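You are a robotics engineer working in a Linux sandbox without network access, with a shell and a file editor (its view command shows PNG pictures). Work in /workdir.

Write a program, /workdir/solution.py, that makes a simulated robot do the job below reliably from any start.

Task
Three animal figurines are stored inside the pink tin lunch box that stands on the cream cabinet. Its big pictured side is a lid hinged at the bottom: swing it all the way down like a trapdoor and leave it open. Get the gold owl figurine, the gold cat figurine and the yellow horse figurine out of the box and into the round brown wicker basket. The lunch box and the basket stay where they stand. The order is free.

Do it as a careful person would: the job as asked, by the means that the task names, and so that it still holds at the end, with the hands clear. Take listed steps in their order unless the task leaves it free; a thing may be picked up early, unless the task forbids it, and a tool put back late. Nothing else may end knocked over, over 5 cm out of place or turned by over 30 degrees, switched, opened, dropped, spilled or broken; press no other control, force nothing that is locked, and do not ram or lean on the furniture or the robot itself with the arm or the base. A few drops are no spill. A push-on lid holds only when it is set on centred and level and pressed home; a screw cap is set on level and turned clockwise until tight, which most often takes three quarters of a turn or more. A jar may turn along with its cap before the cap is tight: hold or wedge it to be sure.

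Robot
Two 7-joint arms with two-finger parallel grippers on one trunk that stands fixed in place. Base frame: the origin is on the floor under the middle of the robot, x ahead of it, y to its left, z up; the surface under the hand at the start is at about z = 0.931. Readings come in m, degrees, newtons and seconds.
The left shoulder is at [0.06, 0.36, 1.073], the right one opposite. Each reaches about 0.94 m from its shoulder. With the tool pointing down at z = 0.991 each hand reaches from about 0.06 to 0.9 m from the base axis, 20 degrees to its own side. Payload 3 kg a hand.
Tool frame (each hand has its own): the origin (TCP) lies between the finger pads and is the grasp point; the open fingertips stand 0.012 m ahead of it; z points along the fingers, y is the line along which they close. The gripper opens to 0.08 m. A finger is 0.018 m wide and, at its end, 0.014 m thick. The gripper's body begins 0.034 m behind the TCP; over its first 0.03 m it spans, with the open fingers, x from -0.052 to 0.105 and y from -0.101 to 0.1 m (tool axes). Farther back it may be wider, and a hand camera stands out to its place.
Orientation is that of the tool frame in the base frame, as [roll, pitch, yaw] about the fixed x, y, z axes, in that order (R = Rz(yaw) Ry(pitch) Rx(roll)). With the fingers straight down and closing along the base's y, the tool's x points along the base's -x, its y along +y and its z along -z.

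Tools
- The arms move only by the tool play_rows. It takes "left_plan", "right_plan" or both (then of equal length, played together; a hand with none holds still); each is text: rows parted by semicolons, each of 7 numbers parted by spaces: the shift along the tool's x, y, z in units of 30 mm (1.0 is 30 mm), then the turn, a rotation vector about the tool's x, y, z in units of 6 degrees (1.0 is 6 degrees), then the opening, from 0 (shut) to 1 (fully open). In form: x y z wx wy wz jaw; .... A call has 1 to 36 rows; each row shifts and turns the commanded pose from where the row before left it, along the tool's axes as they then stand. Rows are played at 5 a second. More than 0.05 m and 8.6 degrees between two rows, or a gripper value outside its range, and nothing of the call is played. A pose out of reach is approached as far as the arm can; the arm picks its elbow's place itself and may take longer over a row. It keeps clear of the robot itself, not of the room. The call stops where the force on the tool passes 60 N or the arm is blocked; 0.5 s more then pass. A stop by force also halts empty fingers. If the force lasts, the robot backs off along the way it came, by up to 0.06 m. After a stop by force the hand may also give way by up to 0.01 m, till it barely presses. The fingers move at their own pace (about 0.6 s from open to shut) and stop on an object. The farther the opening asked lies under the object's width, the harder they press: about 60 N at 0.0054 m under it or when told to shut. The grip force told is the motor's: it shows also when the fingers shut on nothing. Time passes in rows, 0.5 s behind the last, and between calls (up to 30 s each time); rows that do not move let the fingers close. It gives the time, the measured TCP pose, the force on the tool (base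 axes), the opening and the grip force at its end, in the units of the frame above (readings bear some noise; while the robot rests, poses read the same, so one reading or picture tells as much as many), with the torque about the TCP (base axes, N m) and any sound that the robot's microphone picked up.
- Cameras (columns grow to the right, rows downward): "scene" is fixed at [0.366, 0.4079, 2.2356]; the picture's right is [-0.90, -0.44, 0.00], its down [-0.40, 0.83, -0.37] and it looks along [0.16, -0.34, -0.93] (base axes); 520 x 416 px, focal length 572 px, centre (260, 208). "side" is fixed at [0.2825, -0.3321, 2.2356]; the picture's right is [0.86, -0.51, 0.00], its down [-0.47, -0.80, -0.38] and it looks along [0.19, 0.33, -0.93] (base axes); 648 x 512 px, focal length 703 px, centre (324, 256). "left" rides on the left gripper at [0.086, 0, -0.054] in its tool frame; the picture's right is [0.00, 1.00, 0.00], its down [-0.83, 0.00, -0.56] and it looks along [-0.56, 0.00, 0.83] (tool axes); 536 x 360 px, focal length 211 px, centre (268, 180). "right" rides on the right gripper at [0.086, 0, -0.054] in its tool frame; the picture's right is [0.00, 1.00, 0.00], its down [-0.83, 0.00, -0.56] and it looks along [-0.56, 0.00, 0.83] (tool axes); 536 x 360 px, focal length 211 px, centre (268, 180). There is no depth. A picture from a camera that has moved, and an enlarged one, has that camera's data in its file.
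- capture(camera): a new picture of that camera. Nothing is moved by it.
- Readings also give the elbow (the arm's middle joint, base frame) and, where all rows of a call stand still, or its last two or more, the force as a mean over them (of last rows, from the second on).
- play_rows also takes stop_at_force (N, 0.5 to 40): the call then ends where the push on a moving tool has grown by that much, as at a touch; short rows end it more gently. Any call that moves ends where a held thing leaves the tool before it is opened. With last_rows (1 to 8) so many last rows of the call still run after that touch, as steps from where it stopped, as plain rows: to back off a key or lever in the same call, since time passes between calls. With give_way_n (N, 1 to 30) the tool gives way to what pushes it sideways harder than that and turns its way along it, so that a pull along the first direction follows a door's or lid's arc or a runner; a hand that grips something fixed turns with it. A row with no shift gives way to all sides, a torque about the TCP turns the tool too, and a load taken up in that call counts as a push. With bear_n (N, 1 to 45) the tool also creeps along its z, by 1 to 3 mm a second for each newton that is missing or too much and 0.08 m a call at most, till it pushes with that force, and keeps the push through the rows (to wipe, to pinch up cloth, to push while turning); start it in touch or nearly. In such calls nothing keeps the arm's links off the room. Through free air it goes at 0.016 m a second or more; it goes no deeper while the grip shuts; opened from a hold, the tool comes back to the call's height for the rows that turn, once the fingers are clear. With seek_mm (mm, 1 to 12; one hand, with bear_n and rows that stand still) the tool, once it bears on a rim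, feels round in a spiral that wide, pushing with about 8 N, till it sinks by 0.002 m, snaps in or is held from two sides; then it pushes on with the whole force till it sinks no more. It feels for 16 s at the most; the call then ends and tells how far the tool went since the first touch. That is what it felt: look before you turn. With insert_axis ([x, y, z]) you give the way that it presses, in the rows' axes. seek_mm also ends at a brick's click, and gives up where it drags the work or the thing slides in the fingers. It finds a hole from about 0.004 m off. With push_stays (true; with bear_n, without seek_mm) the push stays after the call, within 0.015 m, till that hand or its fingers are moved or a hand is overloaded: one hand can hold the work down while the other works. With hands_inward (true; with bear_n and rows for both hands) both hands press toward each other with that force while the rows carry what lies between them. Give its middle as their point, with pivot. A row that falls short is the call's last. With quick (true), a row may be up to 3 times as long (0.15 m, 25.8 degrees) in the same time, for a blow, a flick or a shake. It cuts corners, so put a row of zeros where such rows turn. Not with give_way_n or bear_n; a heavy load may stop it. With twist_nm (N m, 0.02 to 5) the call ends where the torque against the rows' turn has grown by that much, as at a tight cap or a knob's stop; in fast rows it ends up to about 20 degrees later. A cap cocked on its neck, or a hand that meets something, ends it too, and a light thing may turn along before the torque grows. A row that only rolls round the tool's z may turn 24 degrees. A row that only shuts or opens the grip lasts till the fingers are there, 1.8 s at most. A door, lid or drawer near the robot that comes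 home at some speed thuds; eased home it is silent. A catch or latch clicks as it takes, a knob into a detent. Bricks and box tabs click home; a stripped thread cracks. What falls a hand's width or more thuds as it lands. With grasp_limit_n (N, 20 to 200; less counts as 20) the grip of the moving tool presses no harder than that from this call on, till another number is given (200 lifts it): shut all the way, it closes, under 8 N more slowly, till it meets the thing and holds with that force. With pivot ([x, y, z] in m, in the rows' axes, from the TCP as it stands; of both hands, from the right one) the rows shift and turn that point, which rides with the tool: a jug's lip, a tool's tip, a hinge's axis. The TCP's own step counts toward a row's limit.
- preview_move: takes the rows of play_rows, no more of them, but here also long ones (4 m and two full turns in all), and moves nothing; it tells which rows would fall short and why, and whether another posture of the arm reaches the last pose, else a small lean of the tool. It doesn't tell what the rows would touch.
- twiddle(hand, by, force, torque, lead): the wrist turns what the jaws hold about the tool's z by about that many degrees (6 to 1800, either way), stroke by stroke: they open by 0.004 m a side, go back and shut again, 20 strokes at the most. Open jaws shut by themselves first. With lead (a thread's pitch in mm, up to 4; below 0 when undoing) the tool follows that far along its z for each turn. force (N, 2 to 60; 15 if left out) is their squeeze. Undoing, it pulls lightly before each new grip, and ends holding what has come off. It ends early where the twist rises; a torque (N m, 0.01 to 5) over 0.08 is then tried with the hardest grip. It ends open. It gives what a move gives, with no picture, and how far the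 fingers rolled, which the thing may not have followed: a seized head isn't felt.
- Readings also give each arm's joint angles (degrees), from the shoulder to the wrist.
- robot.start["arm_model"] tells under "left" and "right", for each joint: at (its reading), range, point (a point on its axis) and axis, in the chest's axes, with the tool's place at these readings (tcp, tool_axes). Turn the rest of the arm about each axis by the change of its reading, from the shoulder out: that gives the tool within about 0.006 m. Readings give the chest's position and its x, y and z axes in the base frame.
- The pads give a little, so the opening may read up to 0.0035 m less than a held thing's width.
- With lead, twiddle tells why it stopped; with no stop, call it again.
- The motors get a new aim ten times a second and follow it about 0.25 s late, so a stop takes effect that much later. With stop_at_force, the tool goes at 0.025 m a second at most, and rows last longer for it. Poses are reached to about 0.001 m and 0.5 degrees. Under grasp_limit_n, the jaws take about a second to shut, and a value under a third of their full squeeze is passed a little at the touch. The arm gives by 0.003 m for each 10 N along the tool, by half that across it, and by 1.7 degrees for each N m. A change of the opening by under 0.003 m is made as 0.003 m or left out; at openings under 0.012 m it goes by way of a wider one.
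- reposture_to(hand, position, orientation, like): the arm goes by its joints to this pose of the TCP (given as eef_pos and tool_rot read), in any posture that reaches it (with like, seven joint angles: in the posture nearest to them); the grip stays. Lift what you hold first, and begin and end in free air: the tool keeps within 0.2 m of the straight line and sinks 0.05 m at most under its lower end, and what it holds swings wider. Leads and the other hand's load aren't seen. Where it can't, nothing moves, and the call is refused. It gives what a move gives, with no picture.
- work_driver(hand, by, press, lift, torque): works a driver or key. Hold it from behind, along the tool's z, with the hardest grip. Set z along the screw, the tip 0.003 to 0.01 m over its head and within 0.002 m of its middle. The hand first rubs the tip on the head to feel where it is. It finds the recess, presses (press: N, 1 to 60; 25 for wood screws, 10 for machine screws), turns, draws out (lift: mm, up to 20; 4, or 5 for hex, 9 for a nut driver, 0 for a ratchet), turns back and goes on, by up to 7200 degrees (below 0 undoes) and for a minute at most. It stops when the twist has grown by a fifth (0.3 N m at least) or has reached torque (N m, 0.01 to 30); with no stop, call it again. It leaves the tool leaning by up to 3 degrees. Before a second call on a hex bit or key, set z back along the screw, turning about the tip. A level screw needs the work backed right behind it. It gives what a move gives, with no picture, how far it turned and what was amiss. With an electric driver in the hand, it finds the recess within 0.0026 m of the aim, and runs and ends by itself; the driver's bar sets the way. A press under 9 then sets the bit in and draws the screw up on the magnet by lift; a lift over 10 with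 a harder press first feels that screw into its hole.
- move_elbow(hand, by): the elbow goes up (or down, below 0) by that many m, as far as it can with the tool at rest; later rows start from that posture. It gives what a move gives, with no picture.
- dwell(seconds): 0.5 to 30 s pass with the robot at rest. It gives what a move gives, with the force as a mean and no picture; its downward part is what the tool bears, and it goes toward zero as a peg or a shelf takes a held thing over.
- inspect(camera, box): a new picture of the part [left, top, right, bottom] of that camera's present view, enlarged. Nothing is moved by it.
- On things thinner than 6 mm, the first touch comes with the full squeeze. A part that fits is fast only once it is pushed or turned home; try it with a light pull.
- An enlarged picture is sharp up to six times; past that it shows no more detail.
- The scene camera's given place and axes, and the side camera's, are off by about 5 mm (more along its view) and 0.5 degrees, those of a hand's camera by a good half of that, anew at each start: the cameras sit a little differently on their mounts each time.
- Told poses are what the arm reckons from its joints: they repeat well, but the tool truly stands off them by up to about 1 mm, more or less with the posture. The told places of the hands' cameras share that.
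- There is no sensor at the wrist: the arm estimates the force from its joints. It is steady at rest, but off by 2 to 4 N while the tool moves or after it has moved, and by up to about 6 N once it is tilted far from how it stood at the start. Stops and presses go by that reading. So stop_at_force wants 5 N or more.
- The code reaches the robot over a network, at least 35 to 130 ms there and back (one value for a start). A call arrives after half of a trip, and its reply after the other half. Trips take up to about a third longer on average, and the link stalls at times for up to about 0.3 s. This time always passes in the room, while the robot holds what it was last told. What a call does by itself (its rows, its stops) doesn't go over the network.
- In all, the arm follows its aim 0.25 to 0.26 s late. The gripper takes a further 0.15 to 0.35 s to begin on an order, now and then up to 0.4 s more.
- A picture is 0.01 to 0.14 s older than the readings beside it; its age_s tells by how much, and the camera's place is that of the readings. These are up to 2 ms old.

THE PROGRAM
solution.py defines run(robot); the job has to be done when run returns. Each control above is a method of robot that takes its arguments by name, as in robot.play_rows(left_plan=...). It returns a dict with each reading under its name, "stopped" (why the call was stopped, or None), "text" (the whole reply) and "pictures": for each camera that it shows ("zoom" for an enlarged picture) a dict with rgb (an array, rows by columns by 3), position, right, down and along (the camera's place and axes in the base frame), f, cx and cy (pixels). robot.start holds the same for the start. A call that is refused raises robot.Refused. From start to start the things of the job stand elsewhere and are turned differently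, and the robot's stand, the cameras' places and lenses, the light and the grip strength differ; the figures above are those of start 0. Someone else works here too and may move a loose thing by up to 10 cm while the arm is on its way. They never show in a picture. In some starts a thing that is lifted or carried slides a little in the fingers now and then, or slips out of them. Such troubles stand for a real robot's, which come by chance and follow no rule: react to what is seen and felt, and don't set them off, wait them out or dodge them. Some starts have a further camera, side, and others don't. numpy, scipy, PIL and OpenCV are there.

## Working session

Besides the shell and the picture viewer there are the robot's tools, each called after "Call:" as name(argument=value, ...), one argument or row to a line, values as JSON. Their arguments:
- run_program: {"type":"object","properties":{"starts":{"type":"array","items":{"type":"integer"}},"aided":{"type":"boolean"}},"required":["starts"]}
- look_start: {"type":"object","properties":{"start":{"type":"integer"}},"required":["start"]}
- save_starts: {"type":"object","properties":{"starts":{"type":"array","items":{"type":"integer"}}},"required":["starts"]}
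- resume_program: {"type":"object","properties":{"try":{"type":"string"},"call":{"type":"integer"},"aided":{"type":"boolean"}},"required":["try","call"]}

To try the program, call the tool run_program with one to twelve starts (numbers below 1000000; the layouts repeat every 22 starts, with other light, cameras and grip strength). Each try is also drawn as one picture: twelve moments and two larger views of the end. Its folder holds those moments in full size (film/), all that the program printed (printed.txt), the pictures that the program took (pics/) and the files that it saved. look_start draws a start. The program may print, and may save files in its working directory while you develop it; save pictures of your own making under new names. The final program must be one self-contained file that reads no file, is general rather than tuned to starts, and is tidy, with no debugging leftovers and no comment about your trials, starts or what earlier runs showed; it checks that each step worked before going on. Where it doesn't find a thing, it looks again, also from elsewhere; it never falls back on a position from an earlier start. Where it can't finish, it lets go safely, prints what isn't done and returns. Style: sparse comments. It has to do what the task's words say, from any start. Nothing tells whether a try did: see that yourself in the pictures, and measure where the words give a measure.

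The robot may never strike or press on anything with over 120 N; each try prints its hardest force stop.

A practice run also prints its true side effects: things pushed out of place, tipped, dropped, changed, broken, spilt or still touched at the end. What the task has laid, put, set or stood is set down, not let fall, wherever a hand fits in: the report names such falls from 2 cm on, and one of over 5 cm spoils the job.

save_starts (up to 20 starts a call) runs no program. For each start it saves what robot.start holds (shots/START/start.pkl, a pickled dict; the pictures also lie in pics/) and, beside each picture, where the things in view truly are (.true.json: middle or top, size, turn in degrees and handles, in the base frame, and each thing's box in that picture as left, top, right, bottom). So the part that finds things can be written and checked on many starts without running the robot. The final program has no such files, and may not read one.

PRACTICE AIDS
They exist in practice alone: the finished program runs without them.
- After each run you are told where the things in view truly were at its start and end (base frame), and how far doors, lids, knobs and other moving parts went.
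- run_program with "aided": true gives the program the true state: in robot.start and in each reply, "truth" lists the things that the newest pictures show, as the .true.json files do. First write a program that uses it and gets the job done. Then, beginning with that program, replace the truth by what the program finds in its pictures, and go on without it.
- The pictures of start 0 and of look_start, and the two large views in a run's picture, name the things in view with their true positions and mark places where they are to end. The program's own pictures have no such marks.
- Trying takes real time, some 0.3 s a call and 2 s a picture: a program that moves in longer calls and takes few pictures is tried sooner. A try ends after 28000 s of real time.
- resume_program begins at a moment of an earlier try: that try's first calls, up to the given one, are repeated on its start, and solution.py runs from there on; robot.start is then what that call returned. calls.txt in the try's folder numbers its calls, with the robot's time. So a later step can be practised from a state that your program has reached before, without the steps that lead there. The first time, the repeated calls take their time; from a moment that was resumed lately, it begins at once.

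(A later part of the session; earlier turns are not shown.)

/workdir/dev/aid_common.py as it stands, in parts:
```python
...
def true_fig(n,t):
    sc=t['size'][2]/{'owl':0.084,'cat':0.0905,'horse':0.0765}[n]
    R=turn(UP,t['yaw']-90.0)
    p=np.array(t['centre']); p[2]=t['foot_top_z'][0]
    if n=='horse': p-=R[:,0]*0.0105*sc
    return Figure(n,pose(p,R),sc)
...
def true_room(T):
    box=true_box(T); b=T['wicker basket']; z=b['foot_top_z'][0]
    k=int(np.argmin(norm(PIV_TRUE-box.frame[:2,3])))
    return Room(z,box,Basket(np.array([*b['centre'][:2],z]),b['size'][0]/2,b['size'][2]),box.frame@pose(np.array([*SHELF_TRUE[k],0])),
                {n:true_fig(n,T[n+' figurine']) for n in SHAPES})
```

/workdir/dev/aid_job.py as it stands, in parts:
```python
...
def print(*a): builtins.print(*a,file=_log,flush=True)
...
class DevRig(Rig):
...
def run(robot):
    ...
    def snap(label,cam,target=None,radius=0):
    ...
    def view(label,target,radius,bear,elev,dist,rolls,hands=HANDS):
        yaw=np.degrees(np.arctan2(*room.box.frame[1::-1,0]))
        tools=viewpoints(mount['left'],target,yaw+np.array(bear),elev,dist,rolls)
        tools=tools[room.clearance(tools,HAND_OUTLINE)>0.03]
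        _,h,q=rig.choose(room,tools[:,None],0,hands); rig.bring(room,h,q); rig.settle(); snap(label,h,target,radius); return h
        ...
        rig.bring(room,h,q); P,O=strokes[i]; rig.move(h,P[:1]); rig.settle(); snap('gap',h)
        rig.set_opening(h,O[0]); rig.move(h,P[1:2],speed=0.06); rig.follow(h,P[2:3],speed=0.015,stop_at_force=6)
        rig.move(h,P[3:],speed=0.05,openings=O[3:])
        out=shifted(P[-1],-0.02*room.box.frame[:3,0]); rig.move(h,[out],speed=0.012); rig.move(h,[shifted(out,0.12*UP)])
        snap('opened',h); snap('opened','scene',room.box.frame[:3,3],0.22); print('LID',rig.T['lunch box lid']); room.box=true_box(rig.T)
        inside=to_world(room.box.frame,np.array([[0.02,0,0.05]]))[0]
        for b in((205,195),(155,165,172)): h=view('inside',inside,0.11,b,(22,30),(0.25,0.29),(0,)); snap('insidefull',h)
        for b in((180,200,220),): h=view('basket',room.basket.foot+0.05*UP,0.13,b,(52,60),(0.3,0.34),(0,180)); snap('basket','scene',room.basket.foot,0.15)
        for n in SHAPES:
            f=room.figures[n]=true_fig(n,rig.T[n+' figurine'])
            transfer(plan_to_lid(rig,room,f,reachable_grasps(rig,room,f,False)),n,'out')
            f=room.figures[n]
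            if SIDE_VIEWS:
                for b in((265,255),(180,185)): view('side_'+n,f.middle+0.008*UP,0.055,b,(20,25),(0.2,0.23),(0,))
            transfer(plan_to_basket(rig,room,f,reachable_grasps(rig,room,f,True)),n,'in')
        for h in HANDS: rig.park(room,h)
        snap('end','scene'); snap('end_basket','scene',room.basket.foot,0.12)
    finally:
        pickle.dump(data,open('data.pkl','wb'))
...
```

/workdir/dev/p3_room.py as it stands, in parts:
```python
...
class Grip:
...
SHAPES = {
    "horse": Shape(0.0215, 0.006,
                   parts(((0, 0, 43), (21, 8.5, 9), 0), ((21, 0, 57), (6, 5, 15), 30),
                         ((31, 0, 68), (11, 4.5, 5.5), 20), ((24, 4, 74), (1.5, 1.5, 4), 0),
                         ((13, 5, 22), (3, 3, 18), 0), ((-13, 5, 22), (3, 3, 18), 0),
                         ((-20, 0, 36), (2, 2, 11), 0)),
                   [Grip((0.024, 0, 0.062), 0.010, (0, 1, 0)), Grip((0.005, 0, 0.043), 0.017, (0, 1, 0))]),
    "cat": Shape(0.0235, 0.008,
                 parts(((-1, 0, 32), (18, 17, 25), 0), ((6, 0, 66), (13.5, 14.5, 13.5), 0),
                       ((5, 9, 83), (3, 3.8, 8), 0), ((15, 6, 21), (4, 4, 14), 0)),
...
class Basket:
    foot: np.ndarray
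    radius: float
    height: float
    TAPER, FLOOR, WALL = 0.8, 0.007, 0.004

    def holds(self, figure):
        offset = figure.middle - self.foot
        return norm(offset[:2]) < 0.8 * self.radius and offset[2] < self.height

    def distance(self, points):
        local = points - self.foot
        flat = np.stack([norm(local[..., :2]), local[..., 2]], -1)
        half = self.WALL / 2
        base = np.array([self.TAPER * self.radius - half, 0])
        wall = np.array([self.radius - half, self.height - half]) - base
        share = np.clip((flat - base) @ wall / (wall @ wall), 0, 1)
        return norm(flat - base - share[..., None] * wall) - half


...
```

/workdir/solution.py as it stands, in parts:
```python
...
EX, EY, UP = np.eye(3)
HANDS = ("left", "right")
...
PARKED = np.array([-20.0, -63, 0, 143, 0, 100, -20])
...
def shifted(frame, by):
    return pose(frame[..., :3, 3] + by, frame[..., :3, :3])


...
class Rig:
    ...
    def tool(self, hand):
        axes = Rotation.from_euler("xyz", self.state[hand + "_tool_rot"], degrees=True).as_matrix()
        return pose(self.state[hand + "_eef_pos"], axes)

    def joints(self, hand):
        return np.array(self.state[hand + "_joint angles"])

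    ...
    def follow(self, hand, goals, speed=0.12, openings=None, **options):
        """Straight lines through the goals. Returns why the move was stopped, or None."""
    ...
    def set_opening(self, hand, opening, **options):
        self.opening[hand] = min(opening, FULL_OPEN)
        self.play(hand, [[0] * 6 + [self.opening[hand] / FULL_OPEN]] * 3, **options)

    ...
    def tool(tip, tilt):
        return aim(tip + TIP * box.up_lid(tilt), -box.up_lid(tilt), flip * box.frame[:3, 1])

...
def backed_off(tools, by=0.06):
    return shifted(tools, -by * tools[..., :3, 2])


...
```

View /workdir/v/a.png

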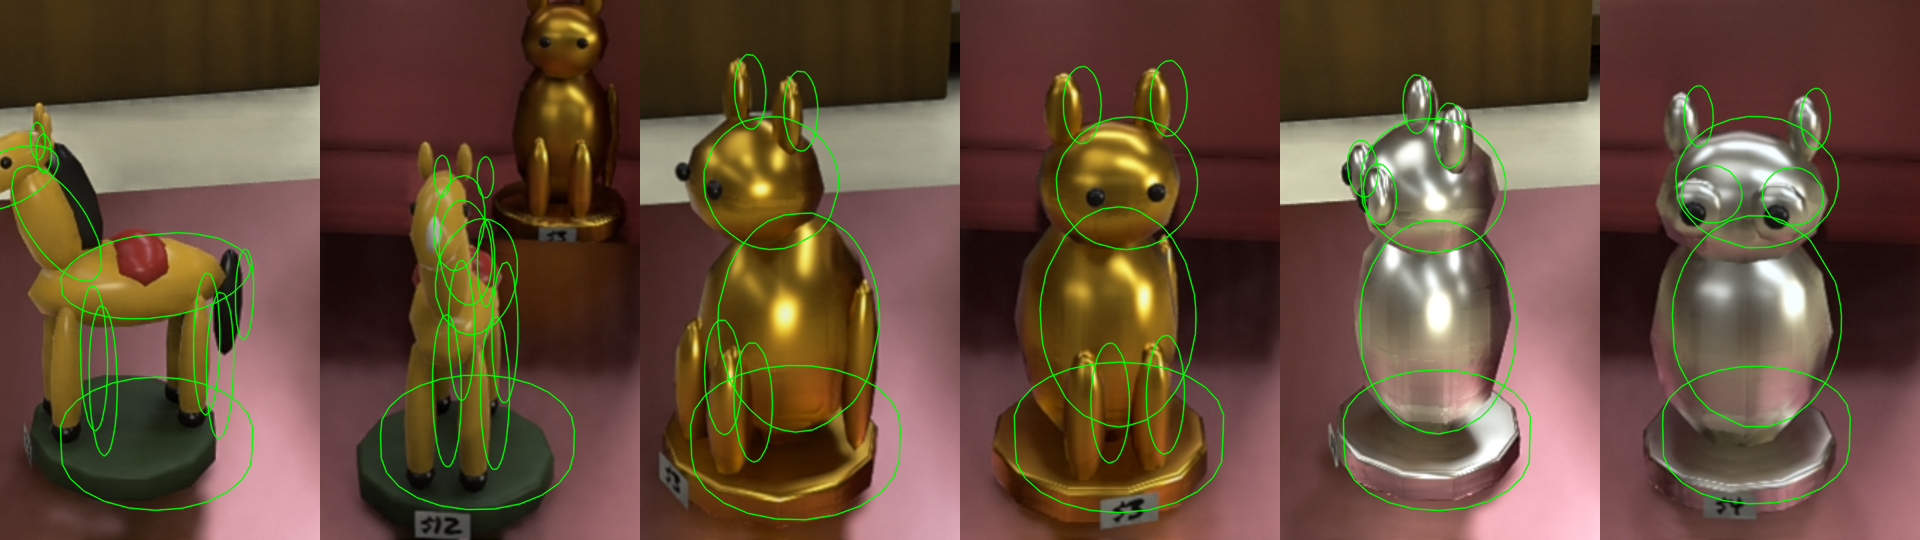

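```bash
cd /workdir; python3 - <<'E'
s=open('dev/p3_room.py').read()
s=s.replace("((0, 0, 43), (21, 8.5, 9), 0), ((21, 0, 57), (6, 5, 15), 30)","((0, 0, 42), (22, 8.5, 9), 0), ((18, 0, 58), (8, 5, 16), 28)")
s=s.replace("((31, 0, 68), (11, 4.5, 5.5), 20), ((24, 4, 74), (1.5, 1.5, 4), 0)","((31, 0, 70), (12, 5, 6), 20), ((23, 4, 78), (1.5, 1.5, 4), 0)")
s=s.replace("((13, 5, 22), (3, 3, 18), 0), ((-13, 5, 22), (3, 3, 18), 0)","((14, 5, 22), (3, 3, 18), 0), ((-14, 5, 22), (3, 3, 18), 0)").replace("((-20, 0, 36), (2, 2, 11), 0)","((-22, 0, 36), (2.5, 2.5, 11), 0)")
s=s.replace("Grip((0.024, 0, 0.062), 0.010,","Grip((0.022, 0, 0.063), 0.011,").replace("((-1, 0, 32), (18, 17, 25), 0)","((-1, 0, 31), (19, 17.5, 25), 0)").replace("0.8, 0.007, 0.004","0.8, 0.005, 0.004")
open('dev/p3_room.py','w').write(s)
s=open('dev/aid_job.py').read()
a=s.index("        for n in SHAPES:\n"); b=s.index("        for h in HANDS: rig.park")
body=s[a:b].split('\n')[1:]
s=s[:a]+"        for n in SHAPES:\n          try:\n"+'\n'.join(body)+'''          except (Trouble,AttributeError) as e:
            print('TROUBLE',n,e); builtins.print('TROUBLE',n,e)
            for h in HANDS:
                if np.abs(rig.joints(h)-PARKED).max()>10:
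                    rig.set_opening(h,0.05); here=backed_off(rig.tool(h),0.05); rig.follow(h,[here,shifted(here,0.04*UP)])
            snap('lost_'+n,'scene'); f=room.figures[n]=replace(true_fig(n,rig.T[n+' figurine']),scale=f.scale); print(rig.T[n+' figurine'])
            for b in((215,205,195),(145,155,165)):
                try: view('lost_'+n,f.middle,0.2,b,(50,60),(0.3,),(0,180))
                except Trouble as e: print(e)
'''+s[b:]
s=s.replace("            f=room.figures[n]\n            if SIDE","            f=room.figures[n]; room.basket=true_room(rig.T).basket\n            if SIDE")
open('dev/aid_job.py','w').write(s)
E
cat dev/p[0-9]*.py dev/aid_common.py dev/aid_job.py > solution.py; python3 -m py_compile solution.py
```

```text
(no output)
```

Call:
run_program(
  starts=[44,49,51,52,54,56,62,63],
  aided=true,
)

```text
start 44: the program ran to its end; ended at 232 s after 172 calls; force stops 0; side effects: none; picture: runs/007_start44/film.png
truly, at the start (base frame, m): lunch box lid middle [0.722, 0.187, 1.021], turned to 7.0 degrees (shut 0.0, open 90.0); owl figurine middle [0.759, 0.251, 0.976], turned -92.0 degrees; wicker basket middle [0.591, -0.178, 0.978], turned 177.0 degrees; horse figurine middle [0.765, 0.186, 0.972], turned -92.0 degrees; cat figurine middle [0.756, 0.121, 0.979], turned -92.0 degrees; compact disc case middle [0.562, 0.551, 1.314], turned -95.0 degrees; compact disc case middle [0.562, 0.551, 1.303], turned -93.0 degrees; compact disc case middle [0.562, 0.551, 1.292], turned -89.0 degrees; compact disc case middle [0.562, 0.551, 1.281], turned -93.0 degrees; paperback book middle [0.538, 0.475, 1.064], turned -2.0 degrees; paperback book middle [0.544, 0.498, 1.064], turned -2.0 degrees; paperback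 book middle [0.543, 0.521, 1.064], turned -2.0 degrees; paperback book middle [0.538, 0.544, 1.064], turned -2.0 degrees; paperback book middle [0.542, 0.569, 1.064], turned -2.0 degrees; paperback book middle [0.541, 0.592, 1.064], turned -2.0 degrees
truly, at the end (base frame, m): lunch box lid middle [0.651, 0.189, 0.938], turned to 88.2 degrees (shut 0.0, open 90.0); owl figurine middle [0.612, 0.144, 0.983], turned -90.0 degrees; wicker basket middle [0.588, -0.181, 0.978], turned 178.0 degrees; horse figurine middle [0.593, -0.154, 0.974], turned -91.0 degrees; cat figurine middle [0.56, -0.192, 0.981], turned -71.0 degrees; paperback book middle [0.538, 0.475, 1.064], turned -2.0 degrees; compact disc case middle [0.562, 0.551, 1.281], turned -93.0 degrees; compact disc case middle [0.562, 0.551, 1.292], turned -89.0 degrees; compact disc case middle [0.562, 0.551, 1.303], turned -93.0 degrees; compact disc case middle [0.562, 0.551, 1.314], turned -95.0 degrees; paperback book middle [0.544, 0.498, 1.064], turned -2.0 degrees; paperback book middle [0.543, 0.521, 1.064], turned -2.0 degrees; paperback book middle [0.538, 0.544, 1.064], turned -2.0 degrees; paperback book middle [0.542, 0.569, 1.064], turned -2.0 degrees; paperback book middle [0.541, 0.592, 1.064], turned -2.0 degrees; paperback book middle [0.544, 0.617, 1.064], turned -2.0 degrees
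truly, parts that move: lunch box lid turns from 0 (shut) to 90 (open) degrees: 7 at the start, 7 to 88.2 on the way, 88.2 at the end
TROUBLE owl reposture_to was refused: it found no way there; nothing moved

start 49: the program ran to its end; ended at 254 s after 182 calls; force stops 0; side effects: none; picture: runs/007_start49/film.png
truly, at the start (base frame, m): lunch box lid middle [0.537, 0.092, 1.018], turned to 7.0 degrees (shut 0.0, open 90.0); owl figurine middle [0.575, 0.154, 0.975], turned -94.0 degrees; wicker basket middle [0.602, -0.223, 0.978], turned 134.0 degrees; horse figurine middle [0.578, 0.089, 0.971], turned -94.0 degrees; cat figurine middle [0.567, 0.024, 0.978], turned -94.0 degrees; lunch box middle [0.591, 0.088, 1.03], turned -94.0 degrees; paperback book middle [0.525, 0.447, 1.063], turned -4.0 degrees; paperback book middle [0.532, 0.469, 1.063], turned -4.0 degrees; paperback book middle [0.532, 0.493, 1.063], turned -4.0 degrees; paperback book middle [0.528, 0.516, 1.063], turned -4.0 degrees; paperback book middle [0.533, 0.541, 1.063], turned -4.0 degrees; paperback book middle [0.533, 0.564, 1.063], turned -4.0 degrees
truly, at the end (base frame, m): lunch box lid middle [0.465, 0.097, 0.937], turned to 88.2 degrees (shut 0.0, open 90.0); owl figurine middle [0.598, -0.191, 0.977], turned -93.0 degrees; wicker basket middle [0.602, -0.223, 0.978], turned 134.0 degrees; horse figurine middle [0.622, -0.223, 0.973], turned -95.0 degrees; cat figurine middle [0.596, -0.257, 0.98], turned -95.0 degrees; paperback book middle [0.525, 0.447, 1.063], turned -4.0 degrees; paperback book middle [0.532, 0.469, 1.063], turned -4.0 degrees; paperback book middle [0.532, 0.493, 1.063], turned -4.0 degrees; paperback book middle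 [0.528, 0.516, 1.063], turned -4.0 degrees; paperback book middle [0.533, 0.541, 1.063], turned -4.0 degrees; paperback book middle [0.533, 0.564, 1.063], turned -4.0 degrees; paperback book middle [0.538, 0.589, 1.063], turned -4.0 degrees; paperback book middle [0.541, 0.612, 1.063], turned -4.0 degrees
truly, parts that move: lunch box lid turns from 0 (shut) to 90 (open) degrees: 7 at the start, 7 to 89.5 on the way, 88.2 at the end

start 51: the program ran to its end; ended at 292 s after 200 calls; force stops 0; side effects: none; picture: runs/007_start51/film.png
truly, at the start (base frame, m): lunch box lid middle [0.835, 0.092, 1.012], turned to 7.0 degrees (shut 0.0, open 90.0); owl figurine middle [0.874, 0.154, 0.965], turned -94.0 degrees; wicker basket middle [0.81, -0.243, 0.97], turned 4.0 degrees; horse figurine middle [0.877, 0.089, 0.962], turned -94.0 degrees; cat figurine middle [0.864, 0.025, 0.968], turned -94.0 degrees; paperback book middle [0.621, 0.461, 1.052], turned -4.0 degrees; paperback book middle [0.627, 0.484, 1.052], turned -4.0 degrees; paperback book middle [0.627, 0.507, 1.052], turned -4.0 degrees; paperback book middle [0.623, 0.531, 1.052], turned -4.0 degrees; paperback book middle [0.628, 0.556, 1.052], turned -4.0 degrees
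truly, at the end (base frame, m): lunch box lid middle [0.767, 0.098, 0.929], turned to 88.2 degrees (shut 0.0, open 90.0); owl figurine middle [0.778, -0.235, 0.97], turned -141.0 degrees; wicker basket middle [0.81, -0.245, 0.97], turned 5.0 degrees; horse figurine middle [0.832, -0.244, 0.963], turned -95.0 degrees; cat figurine middle [0.803, -0.274, 0.97], turned -96.0 degrees; paperback book middle [0.621, 0.461, 1.052], turned -4.0 degrees; paperback book middle [0.627, 0.484, 1.052], turned -4.0 degrees; paperback book middle [0.627, 0.507, 1.052], turned -4.0 degrees; paperback book middle [0.623, 0.531, 1.052], turned -4.0 degrees; paperback book middle [0.628, 0.556, 1.052], turned -4.0 degrees; paperback book middle [0.628, 0.579, 1.052], turned -4.0 degrees
truly, parts that move: lunch box lid turns from 0 (shut) to 90 (open) degrees: 7 at the start, 7 to 88.2 on the way, 88.2 at the end

start 52: the program ran to its end; ended at 280 s after 193 calls; force stops 0; side effects: none; picture: runs/007_start52/film.png
truly, at the start (base frame, m): lunch box lid middle [0.706, 0.277, 1.018], turned to 7.0 degrees (shut 0.0, open 90.0); owl figurine middle [0.735, 0.344, 0.972], turned -86.0 degrees; wicker basket middle [0.849, -0.07, 0.975], turned -46.0 degrees; horse figurine middle [0.748, 0.28, 0.968], turned -86.0 degrees; cat figurine middle [0.745, 0.214, 0.975], turned -86.0 degrees; paperback book middle [0.492, 0.55, 1.057], turned 4.0 degrees; paperback book middle [0.495, 0.574, 1.057], turned 4.0 degrees; paperback book middle [0.492, 0.597, 1.057], turned 4.0 degrees; paperback book middle [0.485, 0.619, 1.057], turned 4.0 degrees; paperback book middle [0.486, 0.645, 1.057], turned 4.0 degrees; paperback book middle [0.483, 0.668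, 1.057], turned 4.0 degrees; lunch box middle [0.761, 0.281, 1.03], turned -86.0 degrees
truly, at the end (base frame, m): lunch box lid middle [0.631, 0.271, 0.935], turned to 88.2 degrees (shut 0.0, open 90.0); owl figurine middle [0.595, 0.221, 0.979], turned -85.0 degrees; wicker basket middle [0.848, -0.072, 0.975], turned -44.0 degrees; horse figurine middle [0.855, -0.105, 0.97], turned -67.0 degrees; cat figurine middle [0.817, -0.063, 0.977], turned -65.0 degrees; paperback book middle [0.492, 0.55, 1.057], turned 4.0 degrees; paperback book middle [0.495, 0.574, 1.057], turned 4.0 degrees; paperback book middle [0.492, 0.597, 1.057], turned 4.0 degrees; paperback book middle [0.485, 0.619, 1.057], turned 4.0 degrees; paperback book middle [0.486, 0.645, 1.057], turned 4.0 degrees; paperback book middle [0.483, 0.668, 1.057], turned 4.0 degrees; paperback book middle [0.483, 0.693, 1.057], turned 4.0 degrees; paperback book middle [0.483, 0.716, 1.057], turned 4.0 degrees
truly, parts that move: lunch box lid turns from 0 (shut) to 90 (open) degrees: 7 at the start, 7 to 88.2 on the way, 88.2 at the end
TROUBLE owl reposture_to was refused: it found no way there; nothing moved

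start 54: the program crashed; ended at 6 s after 9 calls; force stops 0; side effects: lunch box lid was not taken as far as it goes; picture: runs/007_start54/film.png
truly, at the start (base frame, m): lunch box lid middle [0.575, 0.214, 1.02], turned to 7.0 degrees (shut 0.0, open 90.0); owl figurine middle [0.605, 0.28, 0.977], turned -88.0 degrees; wicker basket middle [0.846, -0.091, 0.983], turned -147.0 degrees; horse figurine middle [0.615, 0.216, 0.974], turned -88.0 degrees; cat figurine middle [0.612, 0.151, 0.981], turned -88.0 degrees; paperback book middle [0.522, 0.565, 1.064], turned 2.0 degrees; lunch box middle [0.628, 0.216, 1.032], turned -88.0 degrees; paperback book middle [0.526, 0.589, 1.064], turned 2.0 degrees; paperback book middle [0.524, 0.612, 1.064], turned 2.0 degrees; paperback book middle [0.517, 0.635, 1.064], turned 2.0 degrees
truly, at the end (base frame, m): lunch box lid middle [0.575, 0.214, 1.02], turned to 7.0 degrees (shut 0.0, open 90.0); owl figurine middle [0.605, 0.28, 0.977], turned -88.0 degrees; wicker basket middle [0.846, -0.091, 0.983], turned -147.0 degrees; horse figurine middle [0.615, 0.216, 0.974], turned -88.0 degrees; cat figurine middle [0.612, 0.151, 0.981], turned -88.0 degrees; lunch box middle [0.628, 0.216, 1.032], turned -88.0 degrees; paperback book middle [0.522, 0.565, 1.064], turned 2.0 degrees; paperback book middle [0.526, 0.589, 1.064], turned 2.0 degrees; paperback book middle [0.524, 0.612, 1.064], turned 2.0 degrees; paperback book middle [0.517, 0.635, 1.064], turned 2.0 degrees; paperback book middle [0.519, 0.66, 1.064], turned 2.0 degrees; paperback book middle [0.516, 0.683, 1.064], turned 2.0 degrees; paperback book middle [0.518, 0.708, 1.064], turned 2.0 degrees; paperback book middle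 [0.519, 0.731, 1.064], turned 2.0 degrees
truly, parts that move: lunch box lid turns from 0 (shut) to 90 (open) degrees: 7 at the start, 7 to 7 on the way, 7 at the end
Traceback (most recent call last):
  File "solution.py", line 872, in run
    for b in((215,205,195),(145,155,165)): view('shut',boxmid(),0.16,b,(45,55),(0.33,),(0,),[h]); snap('shutfull',h)
                                           ~~~~^^^^^^^^^^^^^^^^^^^^^^^^^^^^^^^^^^^^^^^^^^^^^^^^^
  File "solution.py", line 846, in view
    _,h,q=rig.choose(room,tools[:,None],0,hands); rig.bring(room,h,q); rig.settle(); snap(label,h,target,radius); return h
          ~~~~~~~~~~^^^^^^^^^^^^^^^^^^^^^^^^^^^^
  File "solution.py", line 497, in choose
    raise Trouble("no clear posture reaches there")
<run_path>.Trouble: no clear posture reaches there

start 56: the program ran to its end; ended at 267 s after 190 calls; force stops 0; side effects: none; picture: runs/007_start56/film.png
truly, at the start (base frame, m): lunch box lid middle [0.762, 0.084, 1.022], turned to 7.0 degrees (shut 0.0, open 90.0); owl figurine middle [0.801, 0.146, 0.976], turned -94.0 degrees; wicker basket middle [0.855, -0.146, 0.982], turned -13.0 degrees; horse figurine middle [0.805, 0.081, 0.972], turned -94.0 degrees; cat figurine middle [0.793, 0.017, 0.979], turned -94.0 degrees; paperback book middle [0.595, 0.482, 1.063], turned -4.0 degrees; paperback book middle [0.601, 0.505, 1.063], turned -4.0 degrees
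truly, at the end (base frame, m): lunch box lid middle [0.69, 0.089, 0.939], turned to 88.2 degrees (shut 0.0, open 90.0); owl figurine middle [0.864, -0.127, 0.978], turned -32.0 degrees; wicker basket middle [0.851, -0.149, 0.982], turned -11.0 degrees; horse figurine middle [0.812, -0.149, 0.974], turned -93.0 degrees; cat figurine middle [0.867, -0.178, 0.981], turned -58.0 degrees; paperback book middle [0.595, 0.482, 1.063], turned -4.0 degrees; paperback book middle [0.601, 0.505, 1.063], turned -4.0 degrees; paperback book middle [0.601, 0.528, 1.063], turned -4.0 degrees; paperback book middle [0.596, 0.551, 1.063], turned -4.0 degrees; paperback book middle [0.601, 0.576, 1.063], turned -4.0 degrees; paperback book middle [0.601, 0.599, 1.063], turned -4.0 degrees; paperback book middle [0.605, 0.624, 1.063], turned -4.0 degrees; paperback book middle [0.608, 0.647, 1.063], turned -4.0 degrees
truly, parts that move: lunch box lid turns from 0 (shut) to 90 (open) degrees: 7 at the start, 7 to 88.2 on the way, 88.2 at the end

start 62: the program ran to its end; ended at 255 s after 173 calls; force stops 0; side effects: none; picture: runs/007_start62/film.png
truly, at the start (base frame, m): lunch box lid middle [0.688, 0.279, 1.009], turned to 7.0 degrees (shut 0.0, open 90.0); owl figurine middle [0.719, 0.345, 0.967], turned -88.0 degrees; wicker basket middle [0.625, -0.097, 0.971], turned 177.0 degrees; horse figurine middle [0.729, 0.28, 0.963], turned -88.0 degrees; cat figurine middle [0.726, 0.215, 0.97], turned -88.0 degrees; paperback book middle [0.483, 0.552, 1.053], turned 2.0 degrees; paperback book middle [0.487, 0.575, 1.053], turned 2.0 degrees; paperback book middle [0.484, 0.598, 1.053], turned 2.0 degrees; paperback book middle [0.478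, 0.621, 1.053], turned 2.0 degrees; paperback book middle [0.48, 0.647, 1.053], turned 2.0 degrees; paperback book middle [0.477, 0.67, 1.053], turned 2.0 degrees; paperback book middle [0.478, 0.695, 1.053], turned 2.0 degrees; lunch box middle [0.742, 0.281, 1.022], turned -88.0 degrees
truly, at the end (base frame, m): lunch box lid middle [0.616, 0.275, 0.928], turned to 88.2 degrees (shut 0.0, open 90.0); owl figurine middle [0.582, 0.227, 0.974], turned -86.0 degrees; wicker basket middle [0.621, -0.1, 0.971], turned 179.0 degrees; horse figurine middle [0.642, -0.095, 0.965], turned -109.0 degrees; cat figurine middle [0.595, -0.123, 0.972], turned -85.0 degrees; paperback book middle [0.483, 0.552, 1.053], turned 2.0 degrees; paperback book middle [0.487, 0.575, 1.053], turned 2.0 degrees; paperback book middle [0.484, 0.598, 1.053], turned 2.0 degrees; paperback book middle [0.478, 0.621, 1.053], turned 2.0 degrees; paperback book middle [0.48, 0.647, 1.053], turned 2.0 degrees; paperback book middle [0.477, 0.67, 1.053], turned 2.0 degrees; paperback book middle [0.478, 0.695, 1.053], turned 2.0 degrees; paperback book middle [0.479, 0.718, 1.053], turned 2.0 degrees
truly, parts that move: lunch box lid turns from 0 (shut) to 90 (open) degrees: 7 at the start, 7 to 88.9 on the way, 88.2 at the end
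TROUBLE owl 'NoneType' object has no attribute 'hand'

start 63: the program ran to its end; ended at 243 s after 184 calls; force stops 0; side effects: none; picture: runs/007_start63/film.png
truly, at the start (base frame, m): lunch box lid middle [0.758, -0.327, 1.021], turned to 7.0 degrees (shut 0.0, open 90.0); owl figurine middle [0.824, -0.297, 0.977], turned -128.0 degrees; wicker basket middle [0.461, -0.486, 0.982], turned -142.0 degrees; horse figurine middle [0.79, -0.353, 0.973], turned -128.0 degrees; cat figurine middle [0.745, -0.4, 0.98], turned -128.0 degrees
truly, at the end (base frame, m): lunch box lid middle [0.7, -0.284, 0.939], turned to 88.2 degrees (shut 0.0, open 90.0); owl figurine middle [0.432, -0.484, 0.979], turned -126.0 degrees; wicker basket middle [0.461, -0.486, 0.982], turned -142.0 degrees; horse figurine middle [0.485, -0.479, 0.975], turned -126.0 degrees; cat figurine middle [0.543, -0.309, 0.956], turned -54.0 degrees
truly, parts that move: lunch box lid turns from 0 (shut) to 90 (open) degrees: 7 at the start, 7 to 88.2 on the way, 88.2 at the end
TROUBLE cat stopped in row 7 (right hand): the held thing left the tool; the commanded pose is now the measured one
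```

```bash
cd /workdir && ls dev runs && wc -l dev/*.py && cat dev/p1_geometry.py dev/p2_arm.py
```

```text
dev:
aid_common.py
aid_job.py
base0.py
e1.py
e2.py
p1_geometry.py
p2_arm.py
p3_room.py
p4_rig.py
p5_plan.py
shelf.py
t1.py
t2.py
util.py

runs:
003_start0
004_start0
005_start3
006_start3
007_start44
007_start49
007_start51
007_start52
007_start54
007_start56
007_start62
007_start63
   16 dev/aid_common.py
   99 dev/aid_job.py
   43 dev/base0.py
   13 dev/e1.py
   24 dev/e2.py
   92 dev/p1_geometry.py
  121 dev/p2_arm.py
  166 dev/p3_room.py
  170 dev/p4_rig.py
  239 dev/p5_plan.py
   11 dev/shelf.py
   10 dev/t1.py
   20 dev/t2.py
   33 dev/util.py
 1057 total
"""Open the lunch box and move its three figurines into the basket."""
from dataclasses import dataclass, field, replace
from itertools import product

import cv2
import numpy as np
from scipy import ndimage
from scipy.spatial.transform import Rotation

EX, EY, UP = np.eye(3)
HANDS = ("left", "right")
FULL_OPEN = 0.08
TIP = 0.012
FINGER = 0.014
PARKED = np.array([-20.0, -63, 0, 143, 0, 100, -20])


class Trouble(Exception):
    """A step didn't work."""


# ---------------------------------------------------------------- geometry

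def norm(v):
    return np.sqrt(np.einsum("...i,...i", v, v))


def unit(v):
    return v / norm(v)[..., None]


def heading(degrees):
    a = np.radians(degrees)
    return np.stack([np.cos(a), np.sin(a), np.zeros_like(a)], -1)


def turn(axis, degrees):
    return Rotation.from_rotvec(np.multiply.outer(degrees, axis), degrees=True).as_matrix()


def pose(place, axes=np.eye(3)):
    out = np.zeros(np.broadcast_shapes(np.shape(place)[:-1], axes.shape[:-2]) + (4, 4))
    out[..., :3, :3], out[..., :3, 3], out[..., 3, 3] = axes, place, 1
    return out


def aim(place, z, x):
    z = unit(z)
    x = unit(x - z * (x @ z))
    return pose(place, np.column_stack([x, np.cross(z, x), z]))


def shifted(frame, by):
    return pose(frame[..., :3, 3] + by, frame[..., :3, :3])


def to_world(frame, points):
    return points @ np.swapaxes(frame[..., :3, :3], -1, -2) + frame[..., None, :3, 3]


def to_local(frame, points):
    return (points - frame[:3, 3]) @ frame[:3, :3]


def twist(a, b):
    """Rotation vector in degrees that leads from frame a to frame b, in a's axes."""
    return Rotation.from_matrix(a[:3, :3].T @ b[:3, :3]).as_rotvec(degrees=True)


def between(a, b, count):
    share = np.arange(1, count + 1) / count
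    places = a[:3, 3] + np.outer(share, b[:3, 3] - a[:3, 3])
    return list(pose(places, a[:3, :3] @ turn(twist(a, b), share)))


def row_of_balls(a, b, radius, count):
    return np.column_stack([np.linspace(a, b, count), np.full(count, radius)])


def block_distance(points, low, high):
    over = np.maximum(np.asarray(low) - points, points - np.asarray(high))
    deepest = np.maximum(np.maximum(over[..., 0], over[..., 1]), over[..., 2])
    return np.where(deepest > 0, norm(np.maximum(over, 0)), deepest)


def balls_distance(points, balls):
    gap = np.full(points.shape[:-1], np.inf)
    for ball in balls:
        gap = np.minimum(gap, norm(points - ball[:3]) - ball[3])
    return gap


# ---------------------------------------------------------------- the robot's shape and kinematics

PALM = np.vstack(
    [row_of_balls((x, -0.092, -0.043), (x, 0.092, -0.043), 0.009, 19) for x in (-0.012, 0.012)]
    + [row_of_balls((0, -0.08, -0.058), (0, 0.08, -0.058), 0.024, 9),
       row_of_balls((0, -0.075, -0.085), (0, 0.075, -0.085), 0.031, 6),
       row_of_balls((0, -0.075, -0.125), (0, 0.075, -0.125), 0.03, 4),
       row_of_balls((0, 0, -0.115), (0, 0, -0.15), 0.047, 2),
       row_of_balls((0.04, 0, -0.092), (0.07, 0, -0.077), 0.011, 3),
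       [(0.092, 0, -0.065, 0.022)]]
    + [row_of_balls((-0.043, y, -0.051), (-0.043, y, -0.078), 0.011, 3) for y in (-0.009, 0.009)])
HAND_OUTLINE = np.vstack([
    row_of_balls((0, -0.08, -0.06), (0, 0.08, -0.06), 0.033, 6),
    row_of_balls((0, -0.07, -0.115), (0, 0.07, -0.115), 0.04, 2),
    row_of_balls((0, -0.045, -0.006), (0, 0.045, -0.006), 0.021, 4),
    [(0, 0, -0.125, 0.052), (0.092, 0, -0.065, 0.024), (-0.035, 0, -0.064, 0.03)]])


def finger_balls(opening):
    one = np.vstack(
        [row_of_balls((x, 0.007, 0.005), (x, 0.007, -0.005), 0.007, 3) for x in (-0.003, 0.003)]
        + [row_of_balls((x, 0.012, -0.013), (x, 0.021, -0.031), 0.006, 4) for x in (-0.004, 0.004)]
        + [row_of_balls((x, 0.003, 0.009), (x, 0.011, 0.009), 0.003, 2) for x in (-0.006, 0.006)])
    one[:, 1] += opening / 2
    return np.vstack([one, one * (1, -1, 1, 1)])


class Arm:
    """Kinematics of one arm, for many postures (rows of joint angles in degrees) at once."""

    def __init__(self, hand, start):
        model = start["arm_model"][hand]
        chest = pose(start["chest position"], np.array(start["chest axes"]).T)
        self.zero = np.array(model["at"])
        self.low, self.high = np.array(model["range"]).T
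        self.points = to_world(chest, np.array(model["point"]))
        self.axes = unit(np.array(model["axis"]) @ chest[:3, :3].T)
        x, _, z = np.array(model["tool_axes"])
        self.tool = chest @ aim(model["tcp"], z, x)
        self.shoulder = self.points[0]
        self.side = np.sign(self.shoulder[1])
        self.links = self.link_balls()
        self.radii = np.concatenate([balls[:, 3] for _, balls in self.links])
        self.stock = np.random.default_rng(1).uniform((-70, -70, -100, 30, -160, -25, self.low[6]),
                                                      (110, 85, 100, 168, 160, 150, self.high[6]), (80000, 7))
        tools = self.tool_at(self.stock)
        useful = (tools[:, 0, 3] > 0.1) & (np.abs(tools[:, 2, 3] - self.shoulder[2] - 0.1) < 0.35)
        self.stock, self.keys = self.stock[useful], self.key(tools[useful])

    @staticmethod
    def key(tools):
        return np.hstack([tools[:, :3, 3], 0.25 * tools[:, :3, 2], 0.12 * tools[:, :3, 0]])

    def guesses(self, goals, count):
        """For each goal, stock postures that bring the tool near it."""
        apart = (self.keys ** 2).sum(1) - 2 * self.key(goals) @ self.keys.T
        return self.stock[np.argpartition(apart, count, axis=1)[:, :count]]

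    def within_reach(self, tools):
        z = tools[..., :3, 2]
        wrist = tools[..., :3, 3] - 0.207 * z - self.shoulder
        along = (wrist * z).sum(-1)
        return np.hypot(along, norm(wrist - along[..., None] * z) - 0.088) < 0.715

    def link_balls(self):
        shoulder, _, upper, elbow, wrist, _, _ = self.points
        along = self.axes[4] * np.sign(self.axes[4] @ (wrist - elbow))
        bulge = -self.side * self.axes[5]
        tcp, z = self.tool[:3, 3], self.tool[:3, 2]
        hand = np.column_stack([to_world(self.tool, HAND_OUTLINE[:, :3]), HAND_OUTLINE[:, 3]])
        return [
            (2, row_of_balls(shoulder, upper, 0.07, 4)),
            (3, row_of_balls(elbow - 0.055 * self.axes[3], elbow + 0.055 * self.axes[3], 0.065, 2)),
            (4, row_of_balls(wrist - 0.33 * along, wrist - 0.21 * along, 0.06, 3)),
            (4, row_of_balls(wrist - 0.17 * along + 0.04 * bulge, wrist - 0.07 * along + 0.08 * bulge, 0.047, 3)),
            (4, row_of_balls(wrist, wrist + 0.08 * bulge, 0.055, 3)),
            (5, row_of_balls(tcp - 0.17 * z, tcp - 0.25 * z, 0.049, 3)),
            (6, hand)]

    def chain(self, q):
        frames, frame = [], np.eye(4)
        for axis, point, angle in zip(self.axes, self.points, np.radians(q - self.zero).T):
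            cross = np.cross(np.eye(3), axis)
            rotation = (np.eye(3) + np.multiply.outer(np.sin(angle), cross)
                        + np.multiply.outer(1 - np.cos(angle), cross @ cross))
            frame = frame @ pose(point - rotation @ point, rotation)
            frames.append(frame)
        return frames

    def tool_at(self, q):
        return self.chain(q)[-1] @ self.tool

    def centres(self, q):
        frames = self.chain(q)
        return np.concatenate([to_world(frames[i], balls[:, :3]) for i, balls in self.links], -2)

    def solve(self, q, goals, rounds):
        """Damped least squares from the postures q; also tells which of them arrived."""
        for _ in range(rounds):
            frames = self.chain(q)
            tool = frames[-1] @ self.tool
            spin = Rotation.from_matrix(goals[:, :3, :3] @ np.swapaxes(tool[:, :3, :3], 1, 2)).as_rotvec()
            error = np.hstack([goals[:, :3, 3] - tool[:, :3, 3], 0.3 * spin])
            jacobian = np.empty((len(q), 7, 6))
            for i, frame in enumerate(frames):
                axis = frame[:, :3, :3] @ self.axes[i]
                lever = tool[:, :3, 3] - frame[:, :3, :3] @ self.points[i] - frame[:, :3, 3]
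                jacobian[:, i] = np.hstack([np.cross(axis, lever), 0.3 * axis])
            damping = (1e-5 + 0.1 * norm(error) ** 2)[:, None, None] * np.eye(6)
            weights = np.linalg.solve(np.swapaxes(jacobian, 1, 2) @ jacobian + damping, error[..., None])
            q = np.clip(q + np.degrees(jacobian @ weights)[..., 0], self.low + 4, self.high - 4)
        return q, norm(error) < 0.001

    def strain(self, q):
        """Grows near joint limits, at full stretch and with a low elbow."""
        margin = np.minimum(q - self.low, self.high - q)
        elbow = to_world(self.chain(q)[2], self.points[3:4])[:, 0, 2] - self.shoulder[2]
        return ((np.maximum(1 - margin / 25, 0) ** 2).sum(1) + 2 * np.maximum((55 - q[:, 3]) / 25, 0) ** 2
                + 4 * np.maximum(0.18 - elbow, 0))
```

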